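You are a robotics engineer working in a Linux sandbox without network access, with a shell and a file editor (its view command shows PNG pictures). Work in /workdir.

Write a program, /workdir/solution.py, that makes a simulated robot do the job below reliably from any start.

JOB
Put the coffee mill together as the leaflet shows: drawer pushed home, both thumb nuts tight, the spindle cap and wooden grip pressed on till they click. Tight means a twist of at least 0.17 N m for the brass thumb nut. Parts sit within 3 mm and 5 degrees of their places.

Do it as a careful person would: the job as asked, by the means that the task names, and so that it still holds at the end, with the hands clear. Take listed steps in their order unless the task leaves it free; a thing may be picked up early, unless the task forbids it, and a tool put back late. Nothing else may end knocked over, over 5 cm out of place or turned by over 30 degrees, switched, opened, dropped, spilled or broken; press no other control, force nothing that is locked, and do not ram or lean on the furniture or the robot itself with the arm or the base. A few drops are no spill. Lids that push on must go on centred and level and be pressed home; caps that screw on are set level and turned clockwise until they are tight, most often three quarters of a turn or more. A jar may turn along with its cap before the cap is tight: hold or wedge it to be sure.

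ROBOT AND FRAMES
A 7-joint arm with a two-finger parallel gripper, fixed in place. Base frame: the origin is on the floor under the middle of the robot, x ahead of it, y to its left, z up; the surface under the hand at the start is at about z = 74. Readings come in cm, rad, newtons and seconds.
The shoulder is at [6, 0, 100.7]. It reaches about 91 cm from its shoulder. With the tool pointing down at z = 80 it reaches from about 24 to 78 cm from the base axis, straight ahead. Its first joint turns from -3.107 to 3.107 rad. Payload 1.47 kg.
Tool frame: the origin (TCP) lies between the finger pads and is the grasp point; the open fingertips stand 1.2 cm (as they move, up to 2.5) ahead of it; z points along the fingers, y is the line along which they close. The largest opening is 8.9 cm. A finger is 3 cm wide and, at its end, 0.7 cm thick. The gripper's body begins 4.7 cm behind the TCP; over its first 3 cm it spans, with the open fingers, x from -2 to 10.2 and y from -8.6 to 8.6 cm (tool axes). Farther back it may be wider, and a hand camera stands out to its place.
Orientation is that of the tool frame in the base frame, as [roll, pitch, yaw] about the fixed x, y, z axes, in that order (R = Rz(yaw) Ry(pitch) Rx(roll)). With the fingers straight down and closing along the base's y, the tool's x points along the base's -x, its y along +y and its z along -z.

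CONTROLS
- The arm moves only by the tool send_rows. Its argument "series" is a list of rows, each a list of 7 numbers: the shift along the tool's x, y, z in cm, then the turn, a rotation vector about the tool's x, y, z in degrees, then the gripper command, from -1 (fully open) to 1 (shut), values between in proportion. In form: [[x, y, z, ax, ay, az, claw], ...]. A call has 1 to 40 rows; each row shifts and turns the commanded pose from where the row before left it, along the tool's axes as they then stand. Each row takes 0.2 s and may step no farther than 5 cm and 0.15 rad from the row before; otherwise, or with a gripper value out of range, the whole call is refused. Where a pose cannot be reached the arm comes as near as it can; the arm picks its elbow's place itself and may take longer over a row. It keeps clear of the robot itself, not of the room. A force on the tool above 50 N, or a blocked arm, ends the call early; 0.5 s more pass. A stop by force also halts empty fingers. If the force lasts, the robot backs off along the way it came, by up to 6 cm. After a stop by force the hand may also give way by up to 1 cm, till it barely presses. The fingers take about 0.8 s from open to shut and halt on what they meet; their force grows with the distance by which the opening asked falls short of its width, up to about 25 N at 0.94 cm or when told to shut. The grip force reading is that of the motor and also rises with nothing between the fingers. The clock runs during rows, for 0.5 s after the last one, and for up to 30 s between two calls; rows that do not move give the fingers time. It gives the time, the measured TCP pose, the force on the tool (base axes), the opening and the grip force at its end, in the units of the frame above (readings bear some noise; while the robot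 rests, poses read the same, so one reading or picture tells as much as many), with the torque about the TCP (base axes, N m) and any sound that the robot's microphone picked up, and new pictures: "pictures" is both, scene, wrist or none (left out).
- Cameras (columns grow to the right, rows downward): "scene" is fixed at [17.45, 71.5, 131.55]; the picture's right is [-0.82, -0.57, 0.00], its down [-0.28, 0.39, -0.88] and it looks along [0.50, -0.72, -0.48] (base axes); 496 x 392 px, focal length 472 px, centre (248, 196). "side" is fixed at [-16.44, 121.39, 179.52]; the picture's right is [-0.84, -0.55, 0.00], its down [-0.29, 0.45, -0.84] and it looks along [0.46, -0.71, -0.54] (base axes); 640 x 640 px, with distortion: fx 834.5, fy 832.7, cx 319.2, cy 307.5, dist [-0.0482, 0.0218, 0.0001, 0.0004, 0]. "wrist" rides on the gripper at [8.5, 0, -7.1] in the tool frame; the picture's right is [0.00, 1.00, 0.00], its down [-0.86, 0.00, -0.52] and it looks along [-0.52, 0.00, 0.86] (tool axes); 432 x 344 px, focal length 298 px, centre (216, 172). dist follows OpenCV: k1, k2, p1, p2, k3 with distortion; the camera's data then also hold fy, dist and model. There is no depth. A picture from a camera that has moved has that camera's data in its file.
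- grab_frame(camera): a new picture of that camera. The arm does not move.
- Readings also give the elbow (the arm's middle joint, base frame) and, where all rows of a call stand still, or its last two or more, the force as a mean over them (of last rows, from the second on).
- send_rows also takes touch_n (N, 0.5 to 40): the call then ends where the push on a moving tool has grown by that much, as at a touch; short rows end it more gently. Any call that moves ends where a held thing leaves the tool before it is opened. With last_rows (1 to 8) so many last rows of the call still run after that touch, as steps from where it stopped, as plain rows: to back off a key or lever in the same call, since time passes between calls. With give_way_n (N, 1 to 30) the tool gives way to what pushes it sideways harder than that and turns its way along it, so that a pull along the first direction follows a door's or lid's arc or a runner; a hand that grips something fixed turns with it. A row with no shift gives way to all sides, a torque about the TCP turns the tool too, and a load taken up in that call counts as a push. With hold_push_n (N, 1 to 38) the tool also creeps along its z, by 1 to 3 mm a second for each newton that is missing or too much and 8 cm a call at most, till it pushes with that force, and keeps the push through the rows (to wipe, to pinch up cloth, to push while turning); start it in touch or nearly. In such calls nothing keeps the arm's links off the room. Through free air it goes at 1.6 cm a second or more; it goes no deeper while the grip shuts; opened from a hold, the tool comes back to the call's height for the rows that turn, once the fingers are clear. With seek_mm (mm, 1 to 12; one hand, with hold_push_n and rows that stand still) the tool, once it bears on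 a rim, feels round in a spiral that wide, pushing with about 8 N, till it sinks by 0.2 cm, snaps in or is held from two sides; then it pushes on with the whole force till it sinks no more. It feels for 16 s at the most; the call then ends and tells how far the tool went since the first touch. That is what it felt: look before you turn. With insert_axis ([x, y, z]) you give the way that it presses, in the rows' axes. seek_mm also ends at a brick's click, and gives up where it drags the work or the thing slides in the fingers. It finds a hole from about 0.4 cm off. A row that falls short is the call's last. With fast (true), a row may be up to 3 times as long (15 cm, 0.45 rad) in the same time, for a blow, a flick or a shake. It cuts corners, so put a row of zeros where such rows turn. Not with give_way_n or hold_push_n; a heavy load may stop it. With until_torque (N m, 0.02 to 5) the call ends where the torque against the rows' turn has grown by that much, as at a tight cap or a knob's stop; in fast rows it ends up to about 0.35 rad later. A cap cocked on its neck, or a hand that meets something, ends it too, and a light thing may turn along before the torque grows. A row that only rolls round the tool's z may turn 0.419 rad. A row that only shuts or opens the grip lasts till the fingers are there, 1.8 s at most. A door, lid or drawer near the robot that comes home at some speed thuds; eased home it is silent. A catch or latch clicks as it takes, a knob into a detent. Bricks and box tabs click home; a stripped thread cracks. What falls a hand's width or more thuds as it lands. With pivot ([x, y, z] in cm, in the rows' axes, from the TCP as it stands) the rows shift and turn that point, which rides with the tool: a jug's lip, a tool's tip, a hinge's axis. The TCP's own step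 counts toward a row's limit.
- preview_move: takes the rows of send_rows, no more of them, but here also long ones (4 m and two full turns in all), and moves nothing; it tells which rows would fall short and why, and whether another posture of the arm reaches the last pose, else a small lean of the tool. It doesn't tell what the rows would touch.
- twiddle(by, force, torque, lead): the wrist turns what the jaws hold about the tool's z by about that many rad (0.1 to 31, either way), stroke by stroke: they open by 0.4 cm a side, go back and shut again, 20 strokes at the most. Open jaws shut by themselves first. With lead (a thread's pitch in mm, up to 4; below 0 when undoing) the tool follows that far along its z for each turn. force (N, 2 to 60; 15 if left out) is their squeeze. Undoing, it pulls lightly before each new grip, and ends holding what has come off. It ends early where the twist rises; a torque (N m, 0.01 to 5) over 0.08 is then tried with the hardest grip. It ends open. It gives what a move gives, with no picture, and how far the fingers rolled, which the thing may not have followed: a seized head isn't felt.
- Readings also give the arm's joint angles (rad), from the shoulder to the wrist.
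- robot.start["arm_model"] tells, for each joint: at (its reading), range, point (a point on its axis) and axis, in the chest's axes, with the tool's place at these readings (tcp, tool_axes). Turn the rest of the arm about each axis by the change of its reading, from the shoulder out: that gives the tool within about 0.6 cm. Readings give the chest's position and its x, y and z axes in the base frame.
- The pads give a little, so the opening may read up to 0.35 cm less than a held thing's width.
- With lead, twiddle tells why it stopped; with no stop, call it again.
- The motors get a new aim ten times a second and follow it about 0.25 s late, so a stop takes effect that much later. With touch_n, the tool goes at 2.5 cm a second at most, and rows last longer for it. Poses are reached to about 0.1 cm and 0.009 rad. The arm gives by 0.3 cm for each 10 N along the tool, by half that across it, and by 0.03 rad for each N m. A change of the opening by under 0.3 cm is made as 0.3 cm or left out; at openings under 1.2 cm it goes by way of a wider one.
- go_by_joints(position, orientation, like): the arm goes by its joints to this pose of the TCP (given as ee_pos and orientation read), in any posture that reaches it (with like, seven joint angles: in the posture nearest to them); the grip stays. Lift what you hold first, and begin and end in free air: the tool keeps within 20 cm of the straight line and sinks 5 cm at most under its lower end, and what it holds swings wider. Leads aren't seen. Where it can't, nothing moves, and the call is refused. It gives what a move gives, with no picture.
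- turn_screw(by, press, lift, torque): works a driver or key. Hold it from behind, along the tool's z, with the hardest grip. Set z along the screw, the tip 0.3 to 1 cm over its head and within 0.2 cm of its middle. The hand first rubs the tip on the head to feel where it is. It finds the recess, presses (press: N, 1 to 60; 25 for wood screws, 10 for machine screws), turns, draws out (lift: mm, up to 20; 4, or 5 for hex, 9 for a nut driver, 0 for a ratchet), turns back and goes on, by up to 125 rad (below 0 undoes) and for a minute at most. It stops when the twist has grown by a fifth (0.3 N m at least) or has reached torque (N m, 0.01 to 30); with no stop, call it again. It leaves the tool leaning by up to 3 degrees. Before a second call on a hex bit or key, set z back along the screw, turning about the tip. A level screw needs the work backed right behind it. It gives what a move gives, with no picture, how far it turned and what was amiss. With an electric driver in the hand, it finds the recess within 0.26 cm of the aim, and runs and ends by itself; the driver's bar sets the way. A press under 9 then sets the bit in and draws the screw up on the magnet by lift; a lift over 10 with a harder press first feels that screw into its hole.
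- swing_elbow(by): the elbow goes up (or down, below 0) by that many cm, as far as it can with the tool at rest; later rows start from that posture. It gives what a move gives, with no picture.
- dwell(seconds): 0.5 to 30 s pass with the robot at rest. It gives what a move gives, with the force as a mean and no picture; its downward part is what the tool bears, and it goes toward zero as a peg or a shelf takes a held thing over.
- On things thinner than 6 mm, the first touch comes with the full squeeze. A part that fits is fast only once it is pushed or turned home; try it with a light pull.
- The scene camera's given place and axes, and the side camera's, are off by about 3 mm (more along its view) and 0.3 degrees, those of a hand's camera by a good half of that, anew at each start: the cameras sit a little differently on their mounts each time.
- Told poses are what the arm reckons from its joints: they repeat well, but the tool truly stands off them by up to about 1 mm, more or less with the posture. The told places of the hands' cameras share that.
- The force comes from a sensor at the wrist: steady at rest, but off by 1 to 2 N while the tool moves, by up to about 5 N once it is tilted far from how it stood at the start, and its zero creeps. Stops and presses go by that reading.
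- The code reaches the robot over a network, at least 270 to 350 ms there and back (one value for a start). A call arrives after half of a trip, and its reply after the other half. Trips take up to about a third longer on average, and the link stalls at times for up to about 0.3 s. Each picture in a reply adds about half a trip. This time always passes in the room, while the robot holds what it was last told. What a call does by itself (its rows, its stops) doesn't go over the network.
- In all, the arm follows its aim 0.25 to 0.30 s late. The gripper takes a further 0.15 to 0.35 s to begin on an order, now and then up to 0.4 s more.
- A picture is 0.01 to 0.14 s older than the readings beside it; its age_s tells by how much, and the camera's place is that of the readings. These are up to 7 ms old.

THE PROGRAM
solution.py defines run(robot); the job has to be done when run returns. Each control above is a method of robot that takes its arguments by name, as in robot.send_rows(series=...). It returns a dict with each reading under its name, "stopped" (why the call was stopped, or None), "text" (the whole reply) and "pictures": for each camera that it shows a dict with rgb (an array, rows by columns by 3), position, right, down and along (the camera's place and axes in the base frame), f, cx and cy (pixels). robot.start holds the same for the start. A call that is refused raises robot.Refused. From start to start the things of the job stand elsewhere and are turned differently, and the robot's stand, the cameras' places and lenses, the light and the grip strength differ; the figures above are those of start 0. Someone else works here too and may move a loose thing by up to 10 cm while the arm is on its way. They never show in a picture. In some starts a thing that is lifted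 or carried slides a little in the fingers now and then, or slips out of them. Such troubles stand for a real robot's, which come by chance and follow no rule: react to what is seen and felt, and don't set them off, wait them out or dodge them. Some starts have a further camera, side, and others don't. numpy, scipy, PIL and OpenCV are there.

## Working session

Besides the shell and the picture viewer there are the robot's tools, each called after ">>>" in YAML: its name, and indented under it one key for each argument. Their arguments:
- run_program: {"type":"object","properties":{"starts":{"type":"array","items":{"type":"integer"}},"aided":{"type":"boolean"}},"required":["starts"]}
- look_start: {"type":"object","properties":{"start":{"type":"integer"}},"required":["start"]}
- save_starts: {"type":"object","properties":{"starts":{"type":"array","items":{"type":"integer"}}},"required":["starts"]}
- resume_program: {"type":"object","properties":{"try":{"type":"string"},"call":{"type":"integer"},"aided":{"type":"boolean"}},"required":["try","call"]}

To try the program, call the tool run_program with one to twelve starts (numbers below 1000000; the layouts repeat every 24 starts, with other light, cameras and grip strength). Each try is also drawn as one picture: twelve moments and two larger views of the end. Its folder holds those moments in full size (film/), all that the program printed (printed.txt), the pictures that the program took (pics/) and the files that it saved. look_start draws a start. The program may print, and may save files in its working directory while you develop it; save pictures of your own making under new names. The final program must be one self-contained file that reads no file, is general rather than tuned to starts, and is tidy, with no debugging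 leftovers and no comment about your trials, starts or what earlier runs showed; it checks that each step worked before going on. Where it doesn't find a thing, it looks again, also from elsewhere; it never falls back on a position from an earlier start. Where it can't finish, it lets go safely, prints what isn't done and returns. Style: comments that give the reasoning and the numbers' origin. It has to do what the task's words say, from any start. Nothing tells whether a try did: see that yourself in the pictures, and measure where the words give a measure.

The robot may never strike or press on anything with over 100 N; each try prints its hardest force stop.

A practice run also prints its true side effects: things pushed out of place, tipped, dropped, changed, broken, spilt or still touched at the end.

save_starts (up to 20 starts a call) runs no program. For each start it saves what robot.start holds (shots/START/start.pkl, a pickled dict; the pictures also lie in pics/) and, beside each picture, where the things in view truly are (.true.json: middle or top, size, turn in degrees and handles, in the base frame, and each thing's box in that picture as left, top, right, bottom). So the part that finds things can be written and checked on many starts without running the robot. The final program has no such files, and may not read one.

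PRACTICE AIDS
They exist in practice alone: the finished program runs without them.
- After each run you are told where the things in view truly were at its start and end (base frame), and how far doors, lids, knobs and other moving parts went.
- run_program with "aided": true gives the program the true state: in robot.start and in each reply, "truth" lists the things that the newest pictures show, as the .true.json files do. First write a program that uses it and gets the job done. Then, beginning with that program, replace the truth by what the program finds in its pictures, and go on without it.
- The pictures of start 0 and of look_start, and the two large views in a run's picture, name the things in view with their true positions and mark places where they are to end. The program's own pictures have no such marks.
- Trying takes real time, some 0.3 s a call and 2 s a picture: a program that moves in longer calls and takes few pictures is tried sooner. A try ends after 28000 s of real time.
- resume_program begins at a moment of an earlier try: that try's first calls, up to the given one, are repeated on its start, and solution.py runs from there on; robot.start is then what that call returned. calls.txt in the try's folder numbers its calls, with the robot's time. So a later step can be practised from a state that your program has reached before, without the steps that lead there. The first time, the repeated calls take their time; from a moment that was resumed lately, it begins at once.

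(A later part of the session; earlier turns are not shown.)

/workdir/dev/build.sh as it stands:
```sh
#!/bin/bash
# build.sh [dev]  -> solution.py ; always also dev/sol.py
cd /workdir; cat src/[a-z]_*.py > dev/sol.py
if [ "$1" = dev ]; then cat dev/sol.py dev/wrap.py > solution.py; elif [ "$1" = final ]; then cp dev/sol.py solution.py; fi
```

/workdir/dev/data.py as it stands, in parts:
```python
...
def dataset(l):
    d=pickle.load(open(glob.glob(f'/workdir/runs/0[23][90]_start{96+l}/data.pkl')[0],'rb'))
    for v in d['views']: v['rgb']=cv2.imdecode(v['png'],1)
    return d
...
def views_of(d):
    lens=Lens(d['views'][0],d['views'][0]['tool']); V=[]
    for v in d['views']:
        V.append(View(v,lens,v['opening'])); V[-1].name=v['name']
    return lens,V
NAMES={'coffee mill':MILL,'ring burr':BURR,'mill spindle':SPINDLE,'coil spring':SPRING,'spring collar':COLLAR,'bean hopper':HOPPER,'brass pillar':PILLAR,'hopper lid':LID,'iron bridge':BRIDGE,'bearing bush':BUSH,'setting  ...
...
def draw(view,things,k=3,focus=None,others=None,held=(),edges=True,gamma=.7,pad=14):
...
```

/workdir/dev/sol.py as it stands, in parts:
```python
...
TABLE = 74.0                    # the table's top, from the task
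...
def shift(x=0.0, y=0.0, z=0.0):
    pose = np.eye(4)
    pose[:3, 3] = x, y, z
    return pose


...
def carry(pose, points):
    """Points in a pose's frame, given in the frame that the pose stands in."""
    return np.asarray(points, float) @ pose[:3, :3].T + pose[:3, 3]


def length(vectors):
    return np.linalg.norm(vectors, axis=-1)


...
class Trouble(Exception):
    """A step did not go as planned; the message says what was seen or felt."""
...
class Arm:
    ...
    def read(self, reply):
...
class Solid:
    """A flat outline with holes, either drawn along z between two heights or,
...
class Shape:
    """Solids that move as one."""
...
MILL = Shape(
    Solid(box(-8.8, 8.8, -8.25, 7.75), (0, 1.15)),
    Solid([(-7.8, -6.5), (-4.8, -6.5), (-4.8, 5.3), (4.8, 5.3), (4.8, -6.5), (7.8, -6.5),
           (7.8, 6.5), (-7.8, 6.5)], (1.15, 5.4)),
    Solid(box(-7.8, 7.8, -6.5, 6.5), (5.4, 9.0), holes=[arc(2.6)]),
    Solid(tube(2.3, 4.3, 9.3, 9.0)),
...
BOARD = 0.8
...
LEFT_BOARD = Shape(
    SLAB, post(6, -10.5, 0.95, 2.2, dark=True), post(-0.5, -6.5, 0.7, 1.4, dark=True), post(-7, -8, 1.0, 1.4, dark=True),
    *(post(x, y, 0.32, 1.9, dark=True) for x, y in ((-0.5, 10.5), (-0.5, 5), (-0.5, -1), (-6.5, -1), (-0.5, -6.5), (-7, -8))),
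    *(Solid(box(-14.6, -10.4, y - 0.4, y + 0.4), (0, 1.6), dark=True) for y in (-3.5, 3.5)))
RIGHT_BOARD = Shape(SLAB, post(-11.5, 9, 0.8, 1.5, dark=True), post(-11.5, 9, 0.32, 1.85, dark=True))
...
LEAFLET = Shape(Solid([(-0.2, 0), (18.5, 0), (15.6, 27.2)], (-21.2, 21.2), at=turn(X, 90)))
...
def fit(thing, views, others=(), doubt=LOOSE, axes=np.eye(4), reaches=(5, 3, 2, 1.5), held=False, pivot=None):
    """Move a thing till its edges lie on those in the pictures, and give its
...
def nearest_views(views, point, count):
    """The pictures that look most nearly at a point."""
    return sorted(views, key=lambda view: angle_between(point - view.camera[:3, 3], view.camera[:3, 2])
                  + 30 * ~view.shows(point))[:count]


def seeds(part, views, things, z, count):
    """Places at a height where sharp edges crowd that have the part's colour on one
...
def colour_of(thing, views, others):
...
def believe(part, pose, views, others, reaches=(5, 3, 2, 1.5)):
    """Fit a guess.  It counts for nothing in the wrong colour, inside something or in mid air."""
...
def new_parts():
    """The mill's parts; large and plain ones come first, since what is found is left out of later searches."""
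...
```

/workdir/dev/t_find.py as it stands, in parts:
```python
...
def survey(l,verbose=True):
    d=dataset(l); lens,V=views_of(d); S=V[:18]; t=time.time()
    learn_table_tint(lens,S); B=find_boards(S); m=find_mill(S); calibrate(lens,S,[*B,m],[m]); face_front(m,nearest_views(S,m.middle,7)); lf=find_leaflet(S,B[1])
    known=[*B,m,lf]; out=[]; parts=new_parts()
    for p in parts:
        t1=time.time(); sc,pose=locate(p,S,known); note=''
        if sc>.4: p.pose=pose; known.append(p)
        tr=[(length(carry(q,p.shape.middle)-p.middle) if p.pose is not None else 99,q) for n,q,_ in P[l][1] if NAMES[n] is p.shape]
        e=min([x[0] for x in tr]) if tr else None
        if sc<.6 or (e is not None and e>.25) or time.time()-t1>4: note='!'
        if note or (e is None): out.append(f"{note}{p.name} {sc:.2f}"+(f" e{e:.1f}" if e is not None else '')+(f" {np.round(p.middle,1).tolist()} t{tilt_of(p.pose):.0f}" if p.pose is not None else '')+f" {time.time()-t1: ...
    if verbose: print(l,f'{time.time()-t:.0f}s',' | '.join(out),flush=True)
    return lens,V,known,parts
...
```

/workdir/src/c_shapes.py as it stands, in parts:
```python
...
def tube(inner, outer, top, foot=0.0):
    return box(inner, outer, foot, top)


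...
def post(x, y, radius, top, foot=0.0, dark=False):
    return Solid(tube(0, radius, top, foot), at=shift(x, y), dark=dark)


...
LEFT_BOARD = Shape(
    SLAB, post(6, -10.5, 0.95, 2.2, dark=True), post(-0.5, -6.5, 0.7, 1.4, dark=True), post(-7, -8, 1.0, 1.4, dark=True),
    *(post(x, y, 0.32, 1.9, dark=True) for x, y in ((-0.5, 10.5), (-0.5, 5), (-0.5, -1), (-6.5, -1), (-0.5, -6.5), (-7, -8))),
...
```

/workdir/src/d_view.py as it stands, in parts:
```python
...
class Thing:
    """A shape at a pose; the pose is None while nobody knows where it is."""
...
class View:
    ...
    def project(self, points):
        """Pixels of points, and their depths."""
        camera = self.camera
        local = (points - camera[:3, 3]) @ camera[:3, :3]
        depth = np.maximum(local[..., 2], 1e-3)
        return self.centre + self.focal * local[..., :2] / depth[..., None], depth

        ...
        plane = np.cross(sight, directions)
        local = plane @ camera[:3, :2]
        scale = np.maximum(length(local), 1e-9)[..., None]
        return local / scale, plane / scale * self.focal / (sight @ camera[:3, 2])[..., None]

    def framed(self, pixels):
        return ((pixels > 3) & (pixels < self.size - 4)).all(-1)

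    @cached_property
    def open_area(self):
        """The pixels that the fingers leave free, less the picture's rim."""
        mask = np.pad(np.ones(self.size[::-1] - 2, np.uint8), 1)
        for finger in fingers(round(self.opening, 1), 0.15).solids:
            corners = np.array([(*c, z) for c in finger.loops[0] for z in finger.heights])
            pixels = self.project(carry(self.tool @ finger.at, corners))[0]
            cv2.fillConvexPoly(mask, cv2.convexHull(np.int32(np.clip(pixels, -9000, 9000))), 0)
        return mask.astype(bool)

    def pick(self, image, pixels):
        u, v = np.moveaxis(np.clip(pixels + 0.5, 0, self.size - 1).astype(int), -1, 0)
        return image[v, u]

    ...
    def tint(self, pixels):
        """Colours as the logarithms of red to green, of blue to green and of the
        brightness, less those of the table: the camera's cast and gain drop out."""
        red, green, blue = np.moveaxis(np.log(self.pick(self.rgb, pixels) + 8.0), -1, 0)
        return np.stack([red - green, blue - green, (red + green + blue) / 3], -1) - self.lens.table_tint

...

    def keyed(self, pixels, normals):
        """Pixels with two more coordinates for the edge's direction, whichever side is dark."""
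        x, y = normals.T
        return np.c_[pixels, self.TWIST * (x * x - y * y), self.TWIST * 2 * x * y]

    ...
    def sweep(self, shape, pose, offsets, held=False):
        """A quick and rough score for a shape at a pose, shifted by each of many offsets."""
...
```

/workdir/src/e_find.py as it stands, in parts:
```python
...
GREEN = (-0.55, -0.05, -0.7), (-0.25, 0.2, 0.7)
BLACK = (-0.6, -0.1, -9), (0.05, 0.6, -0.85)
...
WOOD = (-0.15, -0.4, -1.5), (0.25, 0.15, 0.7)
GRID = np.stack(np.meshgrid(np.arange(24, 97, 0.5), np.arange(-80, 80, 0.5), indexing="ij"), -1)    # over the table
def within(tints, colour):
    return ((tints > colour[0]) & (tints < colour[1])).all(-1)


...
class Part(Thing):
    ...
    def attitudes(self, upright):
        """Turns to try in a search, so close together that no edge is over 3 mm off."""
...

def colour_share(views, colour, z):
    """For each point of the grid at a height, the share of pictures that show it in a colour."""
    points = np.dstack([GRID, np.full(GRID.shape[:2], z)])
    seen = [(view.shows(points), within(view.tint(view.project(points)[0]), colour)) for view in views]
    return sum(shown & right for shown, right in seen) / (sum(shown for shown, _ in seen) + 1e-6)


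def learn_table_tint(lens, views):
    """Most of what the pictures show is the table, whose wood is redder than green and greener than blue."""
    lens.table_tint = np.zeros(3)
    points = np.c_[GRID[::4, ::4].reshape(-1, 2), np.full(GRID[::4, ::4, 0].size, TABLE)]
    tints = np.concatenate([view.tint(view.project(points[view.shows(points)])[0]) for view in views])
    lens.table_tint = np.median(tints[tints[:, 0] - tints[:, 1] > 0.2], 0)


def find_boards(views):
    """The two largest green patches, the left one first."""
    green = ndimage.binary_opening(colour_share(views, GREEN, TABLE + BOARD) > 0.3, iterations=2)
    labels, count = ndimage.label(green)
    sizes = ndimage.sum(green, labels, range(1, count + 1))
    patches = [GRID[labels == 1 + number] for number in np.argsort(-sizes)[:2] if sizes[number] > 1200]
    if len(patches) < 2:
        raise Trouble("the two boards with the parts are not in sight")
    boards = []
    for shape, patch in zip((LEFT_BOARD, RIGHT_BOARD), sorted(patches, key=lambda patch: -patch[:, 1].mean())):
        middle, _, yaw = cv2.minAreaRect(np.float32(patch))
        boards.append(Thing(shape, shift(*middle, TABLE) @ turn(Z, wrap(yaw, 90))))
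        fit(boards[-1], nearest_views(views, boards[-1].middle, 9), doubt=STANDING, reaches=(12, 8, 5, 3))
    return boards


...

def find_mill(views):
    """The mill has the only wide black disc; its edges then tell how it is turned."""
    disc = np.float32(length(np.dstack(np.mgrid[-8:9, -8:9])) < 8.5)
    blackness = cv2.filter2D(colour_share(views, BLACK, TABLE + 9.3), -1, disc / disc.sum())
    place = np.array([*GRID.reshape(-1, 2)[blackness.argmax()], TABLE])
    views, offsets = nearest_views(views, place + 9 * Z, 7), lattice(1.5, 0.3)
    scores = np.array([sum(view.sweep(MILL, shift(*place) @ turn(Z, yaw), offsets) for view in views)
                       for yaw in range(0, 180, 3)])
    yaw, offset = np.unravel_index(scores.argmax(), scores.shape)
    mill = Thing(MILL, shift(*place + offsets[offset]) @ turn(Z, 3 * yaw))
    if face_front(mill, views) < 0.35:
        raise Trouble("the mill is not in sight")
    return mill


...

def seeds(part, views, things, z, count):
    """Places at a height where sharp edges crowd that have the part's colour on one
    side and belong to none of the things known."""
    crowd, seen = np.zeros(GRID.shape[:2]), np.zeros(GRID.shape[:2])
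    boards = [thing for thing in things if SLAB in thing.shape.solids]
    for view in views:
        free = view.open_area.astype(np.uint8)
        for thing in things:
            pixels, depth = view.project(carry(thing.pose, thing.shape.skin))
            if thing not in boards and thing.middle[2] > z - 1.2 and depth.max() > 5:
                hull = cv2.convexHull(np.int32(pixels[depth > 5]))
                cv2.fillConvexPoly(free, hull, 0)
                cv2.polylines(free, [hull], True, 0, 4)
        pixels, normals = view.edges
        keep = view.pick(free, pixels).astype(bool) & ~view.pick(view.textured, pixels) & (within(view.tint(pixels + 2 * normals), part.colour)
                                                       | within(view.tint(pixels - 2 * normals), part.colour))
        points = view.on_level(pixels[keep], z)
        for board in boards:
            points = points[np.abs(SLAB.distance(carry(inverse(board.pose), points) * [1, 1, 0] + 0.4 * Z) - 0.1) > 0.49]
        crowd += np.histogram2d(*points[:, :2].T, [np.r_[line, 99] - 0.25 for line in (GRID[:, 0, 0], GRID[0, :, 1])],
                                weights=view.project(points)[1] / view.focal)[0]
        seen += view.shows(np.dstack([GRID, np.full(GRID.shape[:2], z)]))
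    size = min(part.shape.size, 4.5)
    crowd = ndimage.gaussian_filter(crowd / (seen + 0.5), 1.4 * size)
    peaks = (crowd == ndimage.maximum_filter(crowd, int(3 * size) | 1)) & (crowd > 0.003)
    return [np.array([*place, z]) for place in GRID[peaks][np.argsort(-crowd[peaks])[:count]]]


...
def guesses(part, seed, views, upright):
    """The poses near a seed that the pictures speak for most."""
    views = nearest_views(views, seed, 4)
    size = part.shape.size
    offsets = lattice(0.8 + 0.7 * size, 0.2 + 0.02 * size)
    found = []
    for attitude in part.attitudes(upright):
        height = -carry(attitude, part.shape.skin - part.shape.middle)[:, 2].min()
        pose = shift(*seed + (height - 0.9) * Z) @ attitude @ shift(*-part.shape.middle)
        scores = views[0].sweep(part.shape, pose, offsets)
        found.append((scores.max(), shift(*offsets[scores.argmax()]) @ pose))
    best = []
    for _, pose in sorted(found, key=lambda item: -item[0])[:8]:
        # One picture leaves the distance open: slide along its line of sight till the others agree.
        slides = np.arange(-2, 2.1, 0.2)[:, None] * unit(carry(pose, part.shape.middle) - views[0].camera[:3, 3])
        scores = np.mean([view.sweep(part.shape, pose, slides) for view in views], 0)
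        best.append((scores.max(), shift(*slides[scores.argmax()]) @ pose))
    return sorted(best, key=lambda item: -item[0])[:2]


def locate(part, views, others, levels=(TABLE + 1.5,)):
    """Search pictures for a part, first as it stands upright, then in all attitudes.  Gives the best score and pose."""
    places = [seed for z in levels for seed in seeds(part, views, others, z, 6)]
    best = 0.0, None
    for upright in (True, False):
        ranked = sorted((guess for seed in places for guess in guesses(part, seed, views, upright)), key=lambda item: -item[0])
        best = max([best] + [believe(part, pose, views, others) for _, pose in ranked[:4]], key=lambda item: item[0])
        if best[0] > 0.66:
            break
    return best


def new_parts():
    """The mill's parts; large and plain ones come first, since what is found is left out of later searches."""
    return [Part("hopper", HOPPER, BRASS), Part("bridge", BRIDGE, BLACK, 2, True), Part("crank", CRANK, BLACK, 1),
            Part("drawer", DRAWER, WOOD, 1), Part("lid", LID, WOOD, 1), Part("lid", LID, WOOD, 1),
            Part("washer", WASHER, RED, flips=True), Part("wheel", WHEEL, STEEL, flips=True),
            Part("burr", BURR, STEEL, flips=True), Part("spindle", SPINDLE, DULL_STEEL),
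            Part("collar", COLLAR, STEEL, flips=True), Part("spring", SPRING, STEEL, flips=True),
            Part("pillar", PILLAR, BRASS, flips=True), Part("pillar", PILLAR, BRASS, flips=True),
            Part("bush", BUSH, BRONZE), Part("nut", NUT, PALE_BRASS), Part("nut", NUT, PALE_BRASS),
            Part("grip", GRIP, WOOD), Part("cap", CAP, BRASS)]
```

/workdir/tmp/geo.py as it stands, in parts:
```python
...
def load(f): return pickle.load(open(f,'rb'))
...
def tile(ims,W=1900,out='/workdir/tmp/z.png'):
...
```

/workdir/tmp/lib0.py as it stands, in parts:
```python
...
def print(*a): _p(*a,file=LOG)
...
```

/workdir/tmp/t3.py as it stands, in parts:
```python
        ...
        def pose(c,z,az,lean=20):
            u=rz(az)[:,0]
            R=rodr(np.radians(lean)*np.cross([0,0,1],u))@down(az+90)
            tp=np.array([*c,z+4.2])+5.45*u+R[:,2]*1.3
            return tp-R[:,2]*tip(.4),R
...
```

View /workdir/tmp/z.png

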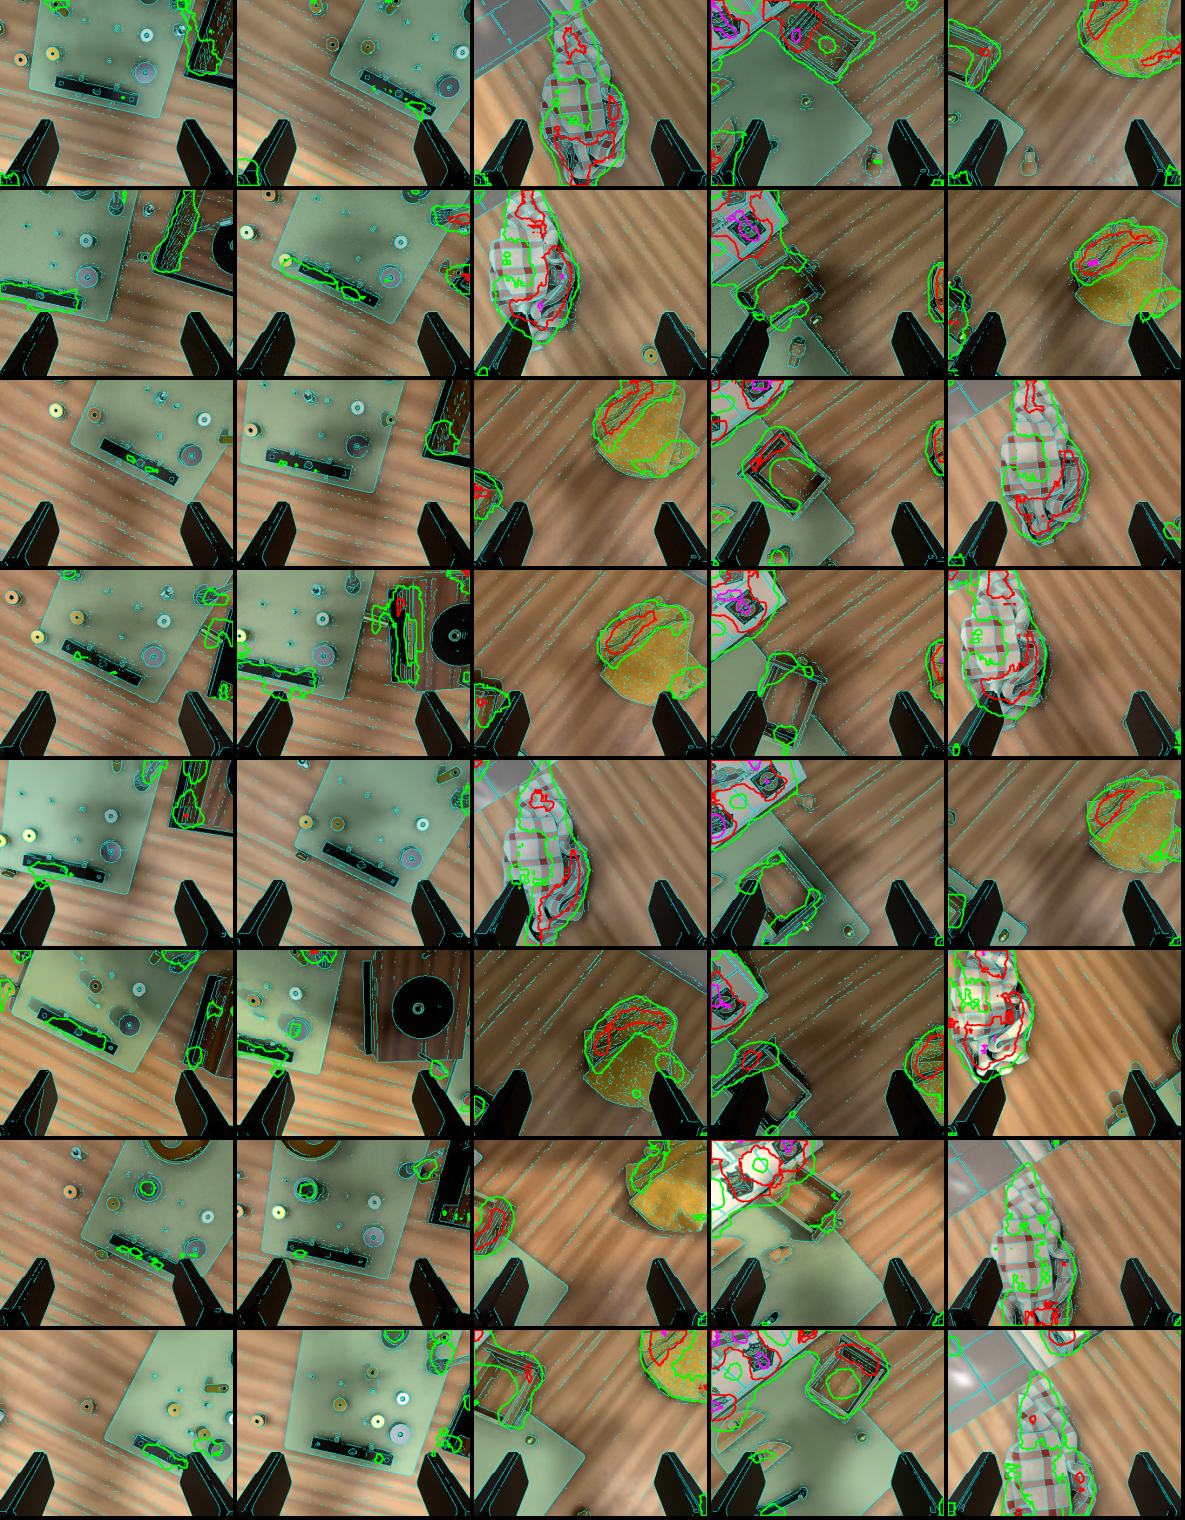

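```bash
cd /workdir; python - <<'E'
s=open('/workdir/src/d_view.py').read()
i=s.index('    @cached_property\n    def textured'); j=s.index('    def keyed(self')
s=s[:i]+s[j:]
s=s.replace('''    def pick(self, image''','''    def area_beside(self, things):
        """The open pixels that are well clear of these things."""
        free = self.open_area.astype(np.uint8)
        for thing in things:
            pixels, depth = self.project(carry(thing.pose, thing.shape.skin))
            if depth.max() > 5:
                hull = cv2.convexHull(np.int32(pixels[depth > 5]))
                cv2.polylines(cv2.fillConvexPoly(free, hull, 0), [hull], True, 0, 4)
        return free.astype(bool)

    def pick(self, image''')
open('/workdir/src/d_view.py','w').write(s)
s=open('/workdir/src/e_find.py').read()
i=s.index('        free = view.open_area.astype(np.uint8)\n        for thing in things:'); j=s.index('        pixels, normals = view.edges')
s=s[:i]+'        free = view.area_beside(thing for thing in things if thing not in boards and thing.middle[2] > z - 1.2)\n'+s[j:]
s=s.replace("view.pick(free, pixels).astype(bool) & ~view.pick(view.textured, pixels) & (","view.pick(free, pixels) & (")
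i=s.index('def colour_share'); j=s.index('def learn_table_tint')
s=s[:i]+'''def colour_share(views, colours, z, things=()):
    """For each point of the grid at a height, the share of pictures that show it in
    one of these colours, and the number of pictures that show it past the things."""
    points = np.dstack([GRID, np.full(GRID.shape[:2], z)])
    right, seen = np.zeros(GRID.shape[:2]), np.zeros(GRID.shape[:2])
    for view in views:
        pixels = view.project(points)[0]
        shown, tints = view.pick(view.area_beside(things), pixels), view.tint(pixels)
        seen += shown
        right += shown & np.any([within(tints, colour) for colour in colours], 0)
    return right / np.maximum(seen, 1), seen


def patches(mask, least):
    """The grid points of each patch that covers so many square cm, the largest first."""
    labels, count = ndimage.label(ndimage.binary_opening(mask, iterations=2))
    found = [GRID[labels == number + 1] for number in range(count)]
    return sorted((np.float32(patch) for patch in found if len(patch) / 4 > least), key=len, reverse=True)


'''+s[j:]
i=s.index('    green = ndimage.binary_opening'); j=s.index('        boards.append(')
s=s[:i]+'''    green = patches(colour_share(views, [GREEN], TABLE + BOARD)[0] > 0.3, 300)[:2]
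    if len(green) < 2:
        raise Trouble("the two boards with the parts are not in sight")
    boards = []
    for shape, patch in zip((LEFT_BOARD, RIGHT_BOARD), sorted(green, key=lambda patch: -patch[:, 1].mean())):
        middle, _, yaw = cv2.minAreaRect(patch)
'''+s[j:]
s=s.replace("colour_share(views, BLACK, TABLE + 9.3)","colour_share(views, [BLACK], TABLE + 9.3)[0]")
s=s.replace('''def find_mill(views):''','''def find_clutter(views, things):
    """Things such as cloths that have no part in the job: patches in neither the table's
    nor the boards' colour, and larger than any part.  Each is boxed in 4 cm high."""
    share, seen = colour_share(views, [WOOD, GREEN], TABLE + 1, things)
    outlines = [cv2.convexHull(patch)[:, 0] for patch in patches((share < 0.3) & (seen > 0), 160)]
    return [Thing(Shape(Solid(outline, (0, 4))), shift(z=TABLE)) for outline in outlines]


def find_mill(views):''')
open('/workdir/src/e_find.py','w').write(s)
s=open('/workdir/dev/t_find.py').read()
s=s.replace("known=[*B,m,lf]; out=[];","C=find_clutter(S,[m,lf]); known=[*B,m,lf,*C]; out=[str([(np.round(c.middle[:2]).tolist(),round(c.shape.size)) for c in C])];")
open('/workdir/dev/t_find.py','w').write(s)
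E
cd dev; bash build.sh; export OMP_NUM_THREADS=1 OPENBLAS_NUM_THREADS=1; (python t_find.py 0 1 2 > /tmp/o1 2>&1 & python t_find.py 4 5 11 > /tmp/o2 2>&1; wait); cat /tmp/o1 /tmp/o2
```

```text
0 32s [([49.0, 63.0], 14)] | !hopper 0.79 e0.2 [80.7, 31.8, 76.4] t10 8s | !lid 0.49 e70.4 [94.6, 38.2, 75.3] t25 3s | !spindle 0.31 e99.0 12s | !spring 0.68 e0.3 [70.2, 4.0, 75.5] t1 0s | nut 0.83 [61.0, 25.4, 75.3] t4 0s | nut 0.82 [63.2, 36.9, 74.5] t5 0s | grip 0.66 [48.9, -47.7, 75.2] t89 1s | cap 0.82 [65.8, -45.3, 75.6] t6 0s
1 29s [([43.0, 69.0], 11), ([44.0, -70.0], 10)] | !hopper 0.82 e0.1 [71.5, 41.2, 76.6] t12 9s | !spindle 0.34 e99.0 11s | nut 0.84 [50.7, 36.9, 75.4] t3 0s | nut 0.81 [52.0, 45.4, 74.6] t2 0s | grip 0.73 [58.8, -37.2, 76.2] t88 1s | cap 0.60 [34.0, -68.9, 75.5] t15 1s
2 17s [([49.0, 66.0], 13), ([49.0, -73.0], 9)] | !spindle 0.00 e99.0 9s | nut 0.76 [57.4, 39.0, 74.6] t4 0s | nut 0.72 [63.3, 40.9, 74.6] t6 0s | grip 0.72 [58.8, -33.3, 76.1] t89 1s | cap 0.79 [51.1, -38.8, 74.8] t3 0s
4 22s [([44.0, 58.0], 14), ([50.0, 76.0], 18)] | !spindle 0.46 e5.8 [75.2, -0.6, 80.2] t174 11s | !spring 0.00 e99.0 0s | nut 0.86 [57.5, 27.3, 74.6] t1 0s | !nut 0.45 [37.3, -79.0, 75.3] t14 1s | grip 0.76 [50.9, -45.2, 76.1] t88 1s | cap 0.82 [46.2, -44.0, 74.8] t2 0s
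5 20s [([44.0, 69.0], 11), ([44.0, -70.0], 10)] | !spindle 0.20 e99.0 11s | !pillar 0.59 e0.6 [65.7, 10.2, 74.9] t92 1s | nut 0.85 [50.1, 38.7, 75.4] t2 0s | nut 0.77 [56.5, 33.7, 75.4] t2 0s | !grip 0.45 [49.0, 66.0, 77.0] t8 1s | cap 0.69 [46.9, -28.1, 74.8] t86 1s
11 20s [([44.0, 66.0], 13), ([44.0, -73.0], 10)] | !bridge 0.72 e0.3 [51.1, 21.1, 75.7] t3 1s | !wheel 0.74 e0.3 [56.5, 13.1, 75.5] t3 0s | !burr 0.84 e0.3 [75.8, 9.3, 75.9] t0 0s | !spindle 0.33 e99.0 11s | !collar 0.80 e0.3 [63.1, 14.6, 75.5] t1 0s | !pillar 0.84 e0.3 [76.4, 17.0, 76.9] t1 0s | !pillar 0.71 e0.3 [71.6, 15.6, 76.9] t1 0s | !bush 0.50 e0.4 [46.8, 32.4, 75.1] t126 1s | nut 0.82 [55.9, 28.6, 75.3] t4 0s | nut 0.75 [53.7, 33.9, 75.3] t1 0s | !grip 0.51 [75.4, -52.8, 75.7] t50 1s | cap 0.76 [51.0, -43.4, 75.6] t2 0s
```

```bash
cd /workdir/dev; cat > /tmp/g.py <<'E'
import sys,time; sys.path.insert(0,'/workdir/dev')
from data import *
P=pickle.load(open('/workdir/dev/poses.pkl','rb'))
def world(l):
    d=dataset(l); lens,V=views_of(d); e,tt,F,PP=pickle.load(open(f'/workdir/tmp/world{l}.pkl','rb')); lens.error,lens.table_tint=e,tt
    fixed=[Thing(s,p) for s,p in zip((LEFT_BOARD,RIGHT_BOARD,MILL,LEAFLET),F)]; parts=new_parts()
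    for p,q in zip(parts,PP): p.pose=q
    return lens,V,fixed,parts
if __name__=='__main__':
  ims=[]
  for a in sys.argv[1:]:
    l,k=map(int,a.split(':')); lens,V,fixed,parts=world(l); S=V[:18]; p=parts[k]
    known=fixed+[x for x in parts[:k] if x.pose is not None]
    tr=[q for n,q,_ in P[l][1] if NAMES[n] is p.shape]
    sd=seeds(p,S,known,75.5,6); print(l,p.name,'seeds',np.round(sd,1)[:,:2].tolist())
    for q in tr or [p.pose]:
        T=Thing(p.shape,q); vs=nearest_views(S,T.middle,5); s=fit(T,vs,known,(1,1,1,15,15,15)); print('  true',T.middle,round(s,2),colour_of(T,vs,known),believe(p,q,S,known)[0],[round(float(v.sweep(p.shape,T.pose,np.zeros((1,3)))[0]),2) for v in vs])
        ims+=[draw(v,[T],220,T,known) for v in vs[:4]]
  tile(ims)
E
cp /tmp/g.py dbg_find.py; python /tmp/g.py 0:9 2:9 5:9 4:11 5:12 11:14
```

```text
0 spindle seeds [[53.5, 79.5], [73.5, 6.0], [44.5, 79.5], [79.5, -31.5], [51.0, 56.5], [24.0, 36.5]]
  true [74.63  5.55 81.22] 0.61 [-0.29  0.03 -1.  ] 0.0 [0.62, 0.28, 0.28, 0.31, 0.24]
2 spindle seeds [[24.0, 36.5], [24.0, -36.5], [74.0, 10.5], [48.5, 58.5], [67.5, 22.5], [59.5, -33.5]]
  true [74.6  10.53 81.29] 0.76 [-0.33  0.07 -0.46] 0.0 [0.72, 0.28, 0.26, 0.28, 0.25]
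5 spindle seeds [[69.0, 16.5], [45.0, 64.0], [53.0, 22.5], [72.0, -18.5], [96.5, 25.5], [66.0, -33.0]]
  true [69.53 15.52 81.45] 0.76 [-0.28  0.1  -0.55] 0.0 [0.68, 0.53, 0.51, 0.48, 0.25]
4 spring seeds [[42.5, 79.5], [52.0, 79.5], [60.5, 79.5], [55.0, 79.5], [47.5, 55.5], [34.5, 47.0]]
  true [74.69 -0.47 75.65] 0.68 [-0.26  0.2  -0.26] 0.6825415364055618 [0.84, 0.68, 0.81, 0.34, 0.25]
5 pillar seeds [[50.0, -67.0], [46.5, -80.0], [42.0, -80.0], [34.5, -70.0], [65.0, 10.0], [56.5, 34.0]]
  true [66.69 44.45 76.32] 0.85 [ 0.16 -0.73 -0.71] 0.8470682529579047 [0.73, 0.73, 0.3, 0.25, 0.25]
  true [65.22 10.12 74.47] 0.32 [ 0.1  -0.84 -0.69] 0.0 [0.54, 0.6, 0.27, 0.16, 0.24]
11 bush seeds [[47.0, 32.5], [49.0, 59.5], [46.5, 57.0], [76.5, -51.5], [73.0, -54.0], [51.0, 67.5]]
  true [47.12 32.32 74.52] 0.58 [ 0.45 -0.77 -0.98] 0.5782828040506369 [0.56, 0.56, 0.64, 0.51, 0.25]
```

View /workdir/tmp/z.png

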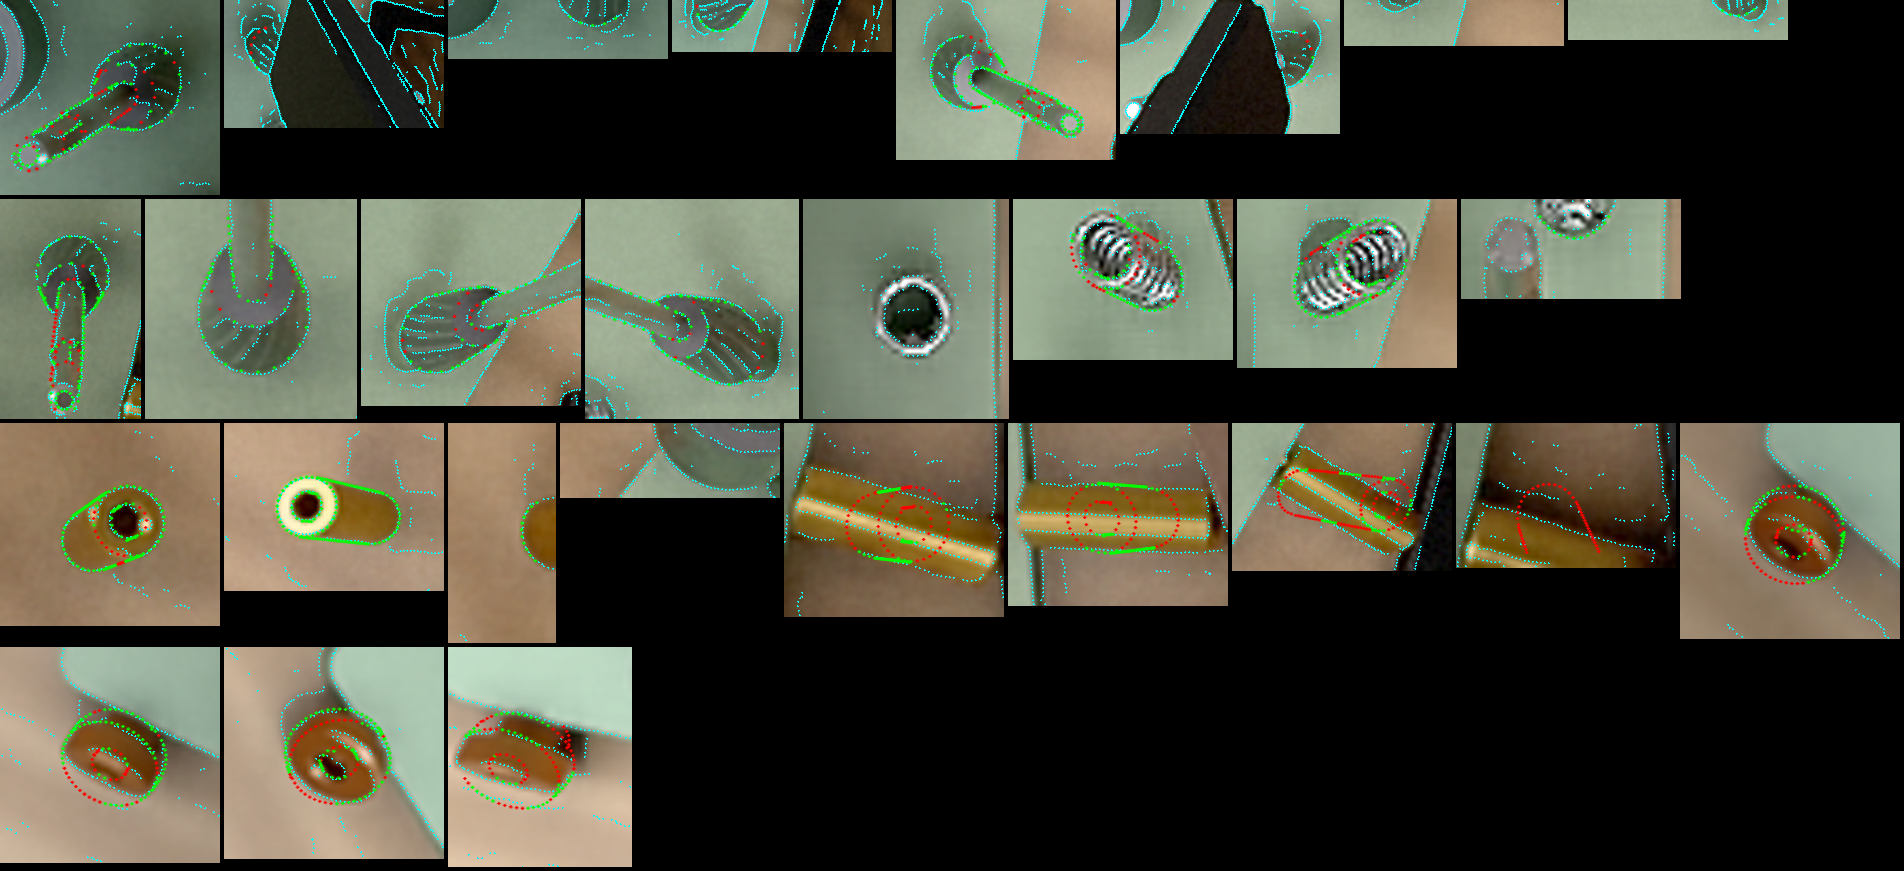

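```bash
cd /workdir; python - <<'E'
s=open('/workdir/src/c_shapes.py').read()
s=s.replace("SLAB, post(6, -10.5, 0.95, 2.2, dark=True), post(-0.5, -6.5, 0.7, 1.4, dark=True), post(-7, -8, 1.0, 1.4, dark=True),",
"SLAB, Solid(tube(0.45, 0.95, 2.2), at=shift(6, -10.5), dark=True),\n    post(-0.5, -6.5, 0.7, 1.4, dark=True), post(-7, -8, 1.0, 1.4, dark=True),")
open('/workdir/src/c_shapes.py','w').write(s)
s=open('/workdir/src/e_find.py').read()
s=s.replace('''def seeds(part, views, things, z, count):
    """Places at a height where sharp edges crowd that have the part's colour on one
    side and belong to none of the things known."""''','''def seeds(part, views, things, z, homes, count):
    """Places at a height where sharp edges crowd that have the part's colour on one side
    and belong to none of the things known.  Those near one of its likely homes come first."""''')
s=s.replace('''    return [np.array([*place, z]) for place in GRID[peaks][np.argsort(-crowd[peaks])[:count]]]''',
'''    away = np.min([length(GRID[peaks] - home[:2]) for home in homes], 0)
    return [np.array([*place, z]) for place in GRID[peaks][np.argsort(-crowd[peaks] / (1 + (away / 22) ** 4))[:count]]]''')
i=s.index('def locate'); j=s.index('def new_parts')
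s=s[:i]+'''def locate(part, views, others, places, fits=5):
    """Search pictures for a part at some places, first as it stands upright, then in
    all attitudes.  Gives the best score and its pose."""
    best = 0.0, None
    for upright in (True, False):
        ranked = sorted((guess for seed in places for guess in guesses(part, seed, views, upright)),
                        key=lambda item: -item[0])
        best = max([best] + [believe(part, pose, views, others) for _, pose in ranked[:fits]], key=lambda item: item[0])
        if best[0] > 0.64:
            break
    return best


'''+s[j:]
s=s.replace("    return sorted(best, key=lambda item: -item[0])[:2]","    return best")
s=s.replace('''    share, seen = colour_share(views, [WOOD, GREEN], TABLE + 1, things)
    outlines = [cv2.convexHull(patch)[:, 0] for patch in patches((share < 0.3) & (seen > 0), 160)]''','''    share, seen = colour_share(views, [OAK, GREEN], TABLE + 1, things)
    foreign = ndimage.gaussian_filter(np.float32((share < 0.3) & (seen > 0)), 2.5) > 0.6
    outlines = [cv2.convexHull(patch)[:, 0] for patch in patches(foreign, 160)]''')
s=s.replace("WOOD = ","OAK = (-0.1, -0.18, -1.2), (0.1, 0.18, 0.8)\nWOOD = ")
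open('/workdir/src/e_find.py','w').write(s)
s=open('/workdir/dev/t_find.py').read()
s=s.replace("locate(p,S,known)","locate(p,S,known,seeds(p,S,known,75.5,[b.middle for b in B],5))").replace("e>.25","e>.4")
open('/workdir/dev/t_find.py','w').write(s)
E
cd dev; bash build.sh; export OMP_NUM_THREADS=1 OPENBLAS_NUM_THREADS=1; (python t_find.py $(seq 0 11) > /tmp/o1 2>&1 & python t_find.py $(seq 12 23) > /tmp/o2 2>&1; wait); cat /tmp/o1 /tmp/o2
```

```text
0 19s [([50.0, 65.0], 14)] | !hopper 0.79 e0.2 [80.7, 31.8, 76.4] t10 5s | !spindle 0.61 e0.2 [74.6, 5.6, 81.2] t0 7s | nut 0.83 [61.0, 25.4, 75.3] t4 0s | nut 0.82 [63.2, 36.9, 74.5] t5 0s | grip 0.67 [48.9, -47.7, 75.3] t89 1s | cap 0.82 [65.8, -45.3, 75.6] t6 0s
1 12s [([42.0, -70.0], 10), ([44.0, 69.0], 10)] | !hopper 0.82 e0.1 [71.5, 41.2, 76.6] t12 5s | nut 0.84 [50.7, 36.9, 75.4] t3 0s | nut 0.81 [52.0, 45.4, 74.6] t2 0s | grip 0.73 [58.8, -37.2, 76.2] t88 1s | cap 0.61 [60.8, -43.5, 74.9] t28 0s
2 7s [([49.0, 67.0], 13), ([48.0, -73.0], 10)] | nut 0.76 [57.4, 39.0, 74.6] t4 0s | nut 0.72 [63.3, 40.9, 74.6] t6 0s | grip 0.72 [58.8, -33.3, 76.1] t89 1s | cap 0.79 [51.1, -38.8, 74.8] t3 0s
3 10s [([44.0, 67.0], 12), ([43.0, -73.0], 10)] | !drawer 0.55 e0.2 [58.2, -48.3, 76.9] t177 3s | nut 0.84 [55.1, 29.3, 75.3] t0 0s | nut 0.84 [55.9, 35.4, 74.8] t43 1s | grip 0.76 [59.9, -38.2, 76.0] t88 1s | cap 0.80 [46.5, -29.9, 74.7] t2 0s
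4 14s [([50.0, 62.0], 18)] | !spindle 0.55 e0.4 [69.9, 0.6, 81.4] t8 7s | nut 0.86 [57.5, 27.3, 74.6] t1 0s | nut 0.79 [51.3, 24.4, 75.4] t2 0s | grip 0.76 [50.9, -45.2, 76.1] t88 1s | cap 0.82 [46.2, -44.0, 74.8] t2 0s
5 8s [([42.0, -70.0], 10), ([44.0, 69.0], 10)] | !pillar 0.59 e0.6 [65.7, 10.2, 74.9] t92 1s | nut 0.85 [50.1, 38.7, 75.4] t2 0s | nut 0.77 [56.5, 33.7, 75.4] t2 0s | grip 0.75 [47.1, -34.7, 75.4] t99 1s | cap 0.69 [46.9, -28.1, 74.8] t86 1s
6 12s [([50.0, 62.0], 18)] | !hopper 0.79 e0.2 [81.6, 19.2, 76.5] t9 5s | nut 0.86 [57.4, 30.0, 74.7] t2 0s | nut 0.85 [57.1, 21.5, 75.4] t4 0s | grip 0.76 [46.8, -56.4, 75.2] t74 1s | cap 0.79 [67.0, -44.1, 75.7] t6 0s
7 19s [([44.0, 64.0], 15)] | !bridge 0.64 e0.5 [51.0, 16.1, 75.5] t170 2s | !spindle 0.64 e0.3 [69.6, 5.6, 81.2] t0 7s | nut 0.76 [57.1, 26.7, 75.2] t2 0s | nut 0.72 [47.0, 24.1, 74.6] t15 0s | grip 0.72 [66.8, -40.7, 76.1] t86 1s | cap 0.65 [47.2, -40.4, 74.8] t3 0s
8 7s [([50.0, 62.0], 18)] | nut 0.86 [58.0, 27.7, 74.6] t2 0s | nut 0.83 [59.4, 22.2, 75.3] t5 0s | grip 0.77 [52.8, -56.3, 76.0] t86 1s | cap 0.75 [55.4, -51.7, 75.6] t1 0s
9 7s [([43.0, 65.0], 15)] | !hopper 0.66 e0.4 [72.3, 31.1, 76.2] t9 0s | nut 0.83 [50.4, 27.6, 75.2] t3 0s | nut 0.80 [46.1, 33.6, 74.5] t4 0s | grip 0.74 [58.5, -48.7, 75.9] t89 1s | cap 0.77 [58.3, -43.2, 75.6] t3 0s
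10 8s [([44.0, 67.0], 13), ([43.0, -73.0], 10)] | !hopper 0.64 e0.4 [80.6, 21.1, 76.2] t10 0s | !pillar 0.00 e99.0 1s | !nut 0.78 e6.5 [52.4, 33.3, 75.2] t5 0s | grip 0.78 [52.7, -44.0, 76.0] t88 1s | cap 0.78 [58.8, -34.6, 75.5] t0 0s
11 7s [([44.0, 67.0], 13), ([43.0, -73.0], 10)] | !bush 0.50 e0.4 [46.8, 32.4, 75.1] t126 1s | nut 0.82 [55.9, 28.6, 75.3] t4 0s | nut 0.75 [53.7, 33.9, 75.3] t1 0s | !grip 0.51 [75.4, -52.8, 75.7] t50 1s | cap 0.76 [51.0, -43.4, 75.6] t2 0s
12 7s [([51.0, 62.0], 18)] | nut 0.79 [52.6, 23.8, 75.4] t1 0s | nut 0.78 [57.6, 25.4, 74.9] t40 1s | grip 0.76 [76.9, -44.1, 76.1] t88 1s | cap 0.69 [47.1, -50.3, 74.8] t3 0s
13 7s [([44.0, 67.0], 13), ([42.0, -73.0], 10)] | !pillar 0.84 e0.4 [70.8, 38.5, 76.0] t0 0s | !pillar 0.83 e0.4 [73.4, 6.4, 76.0] t0 0s | nut 0.84 [48.3, 38.7, 74.4] t1 0s | nut 0.80 [56.4, 40.8, 74.4] t6 0s | grip 0.72 [49.5, -43.4, 75.9] t88 1s | cap 0.80 [51.1, -36.8, 75.4] t1 0s
14 12s [([50.0, 62.0], 18)] | !hopper 0.78 e0.1 [77.0, 25.1, 76.8] t15 5s | nut 0.80 [59.3, 15.4, 75.5] t4 0s | nut 0.75 [58.0, 7.8, 75.5] t2 0s | !grip 0.55 [42.1, -46.9, 75.4] t73 1s | cap 0.75 [58.2, -52.7, 75.8] t3 0s
15 14s [([48.0, -66.0], 10), ([47.0, 72.0], 8)] | !burr 0.00 e99.0 1s | !spindle 0.63 e0.3 [74.6, 20.7, 81.1] t0 7s | !pillar 0.75 e0.5 [74.1, 15.2, 76.0] t1 0s | nut 0.80 [58.7, 49.3, 74.4] t1 0s | nut 0.78 [61.6, 38.1, 75.2] t2 0s | grip 0.67 [50.9, -25.2, 75.0] t86 1s | cap 0.74 [67.9, -25.0, 75.5] t1 0s
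16 8s [([44.0, -66.0], 10), ([43.0, 72.0], 8)] | !burr 0.00 e99.0 1s | nut 0.79 [49.2, 42.9, 75.4] t2 0s | nut 0.78 [58.2, 34.1, 75.4] t3 0s | grip 0.83 [51.8, -32.1, 76.0] t90 1s | cap 0.79 [47.3, -19.0, 74.7] t94 0s
17 7s [([50.0, 62.0], 18)] | nut 0.78 [49.0, 24.4, 75.2] t1 0s | nut 0.76 [60.3, 29.8, 74.3] t2 0s | grip 0.67 [59.5, -42.9, 75.9] t87 1s | cap 0.76 [54.3, -42.1, 75.4] t2 0s
18 7s [([50.0, 62.0], 18)] | nut 0.84 [57.5, 12.4, 75.3] t3 0s | nut 0.80 [60.5, 25.4, 74.7] t19 0s | grip 0.78 [59.0, -51.6, 76.1] t88 1s | cap 0.79 [48.7, -43.0, 75.5] t0 0s
19 7s [([44.0, -66.0], 10), ([42.0, 72.0], 8)] | nut 0.78 [54.3, 42.9, 75.5] t3 0s | nut 0.74 [55.7, 47.9, 74.7] t1 0s | grip 0.67 [56.9, -33.4, 76.3] t90 1s | cap 0.76 [46.6, -36.6, 74.9] t2 0s
20 13s [([44.0, -66.0], 10), ([42.0, 72.0], 8)] | !hopper 0.34 e99.0 5s | !bridge 0.70 e0.4 [51.0, 31.1, 75.6] t4 0s | !drawer 0.69 e0.5 [69.3, -31.3, 76.8] t1 1s | !lid 0.79 e0.5 [74.3, -17.4, 75.5] t1 0s | !wheel 0.76 e0.5 [56.5, 23.0, 75.3] t4 0s | !collar 0.81 e0.4 [63.1, 24.5, 75.4] t3 0s | !pillar 0.00 e99.0 1s | !bush 0.76 e0.4 [53.8, 43.9, 75.1] t2 0s | nut 0.72 [55.7, 48.7, 74.3] t0 0s | !nut 0.56 [54.1, -36.1, 74.9] t18 1s | grip 0.72 [56.6, -30.4, 75.9] t91 1s | !cap 0.00 0s
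21 12s [([44.0, 67.0], 13), ([43.0, -73.0], 10)] | !hopper 0.69 e0.2 [81.1, 32.5, 76.3] t10 5s | !pillar 0.65 e0.5 [77.0, 19.5, 76.7] t3 0s | nut 0.81 [59.2, 23.5, 75.1] t4 0s | nut 0.79 [46.9, 32.4, 74.6] t15 0s | grip 0.73 [55.9, -39.0, 75.9] t87 1s | cap 0.74 [59.7, -40.0, 75.4] t2 0s
22 11s [([44.0, 67.0], 12), ([43.0, -73.0], 10)] | !drawer 0.60 e2.8 [64.3, -50.8, 76.7] t4 4s | nut 0.87 [55.3, 27.3, 75.4] t1 0s | nut 0.83 [57.9, 35.5, 74.7] t18 0s | grip 0.79 [54.1, -36.0, 76.1] t91 1s | cap 0.78 [77.3, -37.6, 75.5] t2 0s
23 15s [([44.0, -66.0], 10), ([43.0, 72.0], 8)] | !hopper 0.76 e0.3 [71.3, 46.5, 76.4] t11 5s | !drawer 0.57 e0.2 [65.7, -36.2, 77.1] t171 4s | nut 0.79 [52.2, 45.6, 74.6] t17 0s | nut 0.65 [59.0, -33.1, 74.5] t3 0s | grip 0.76 [53.0, -32.1, 75.9] t89 1s | cap 0.77 [64.3, -27.6, 75.5] t2 0s
```

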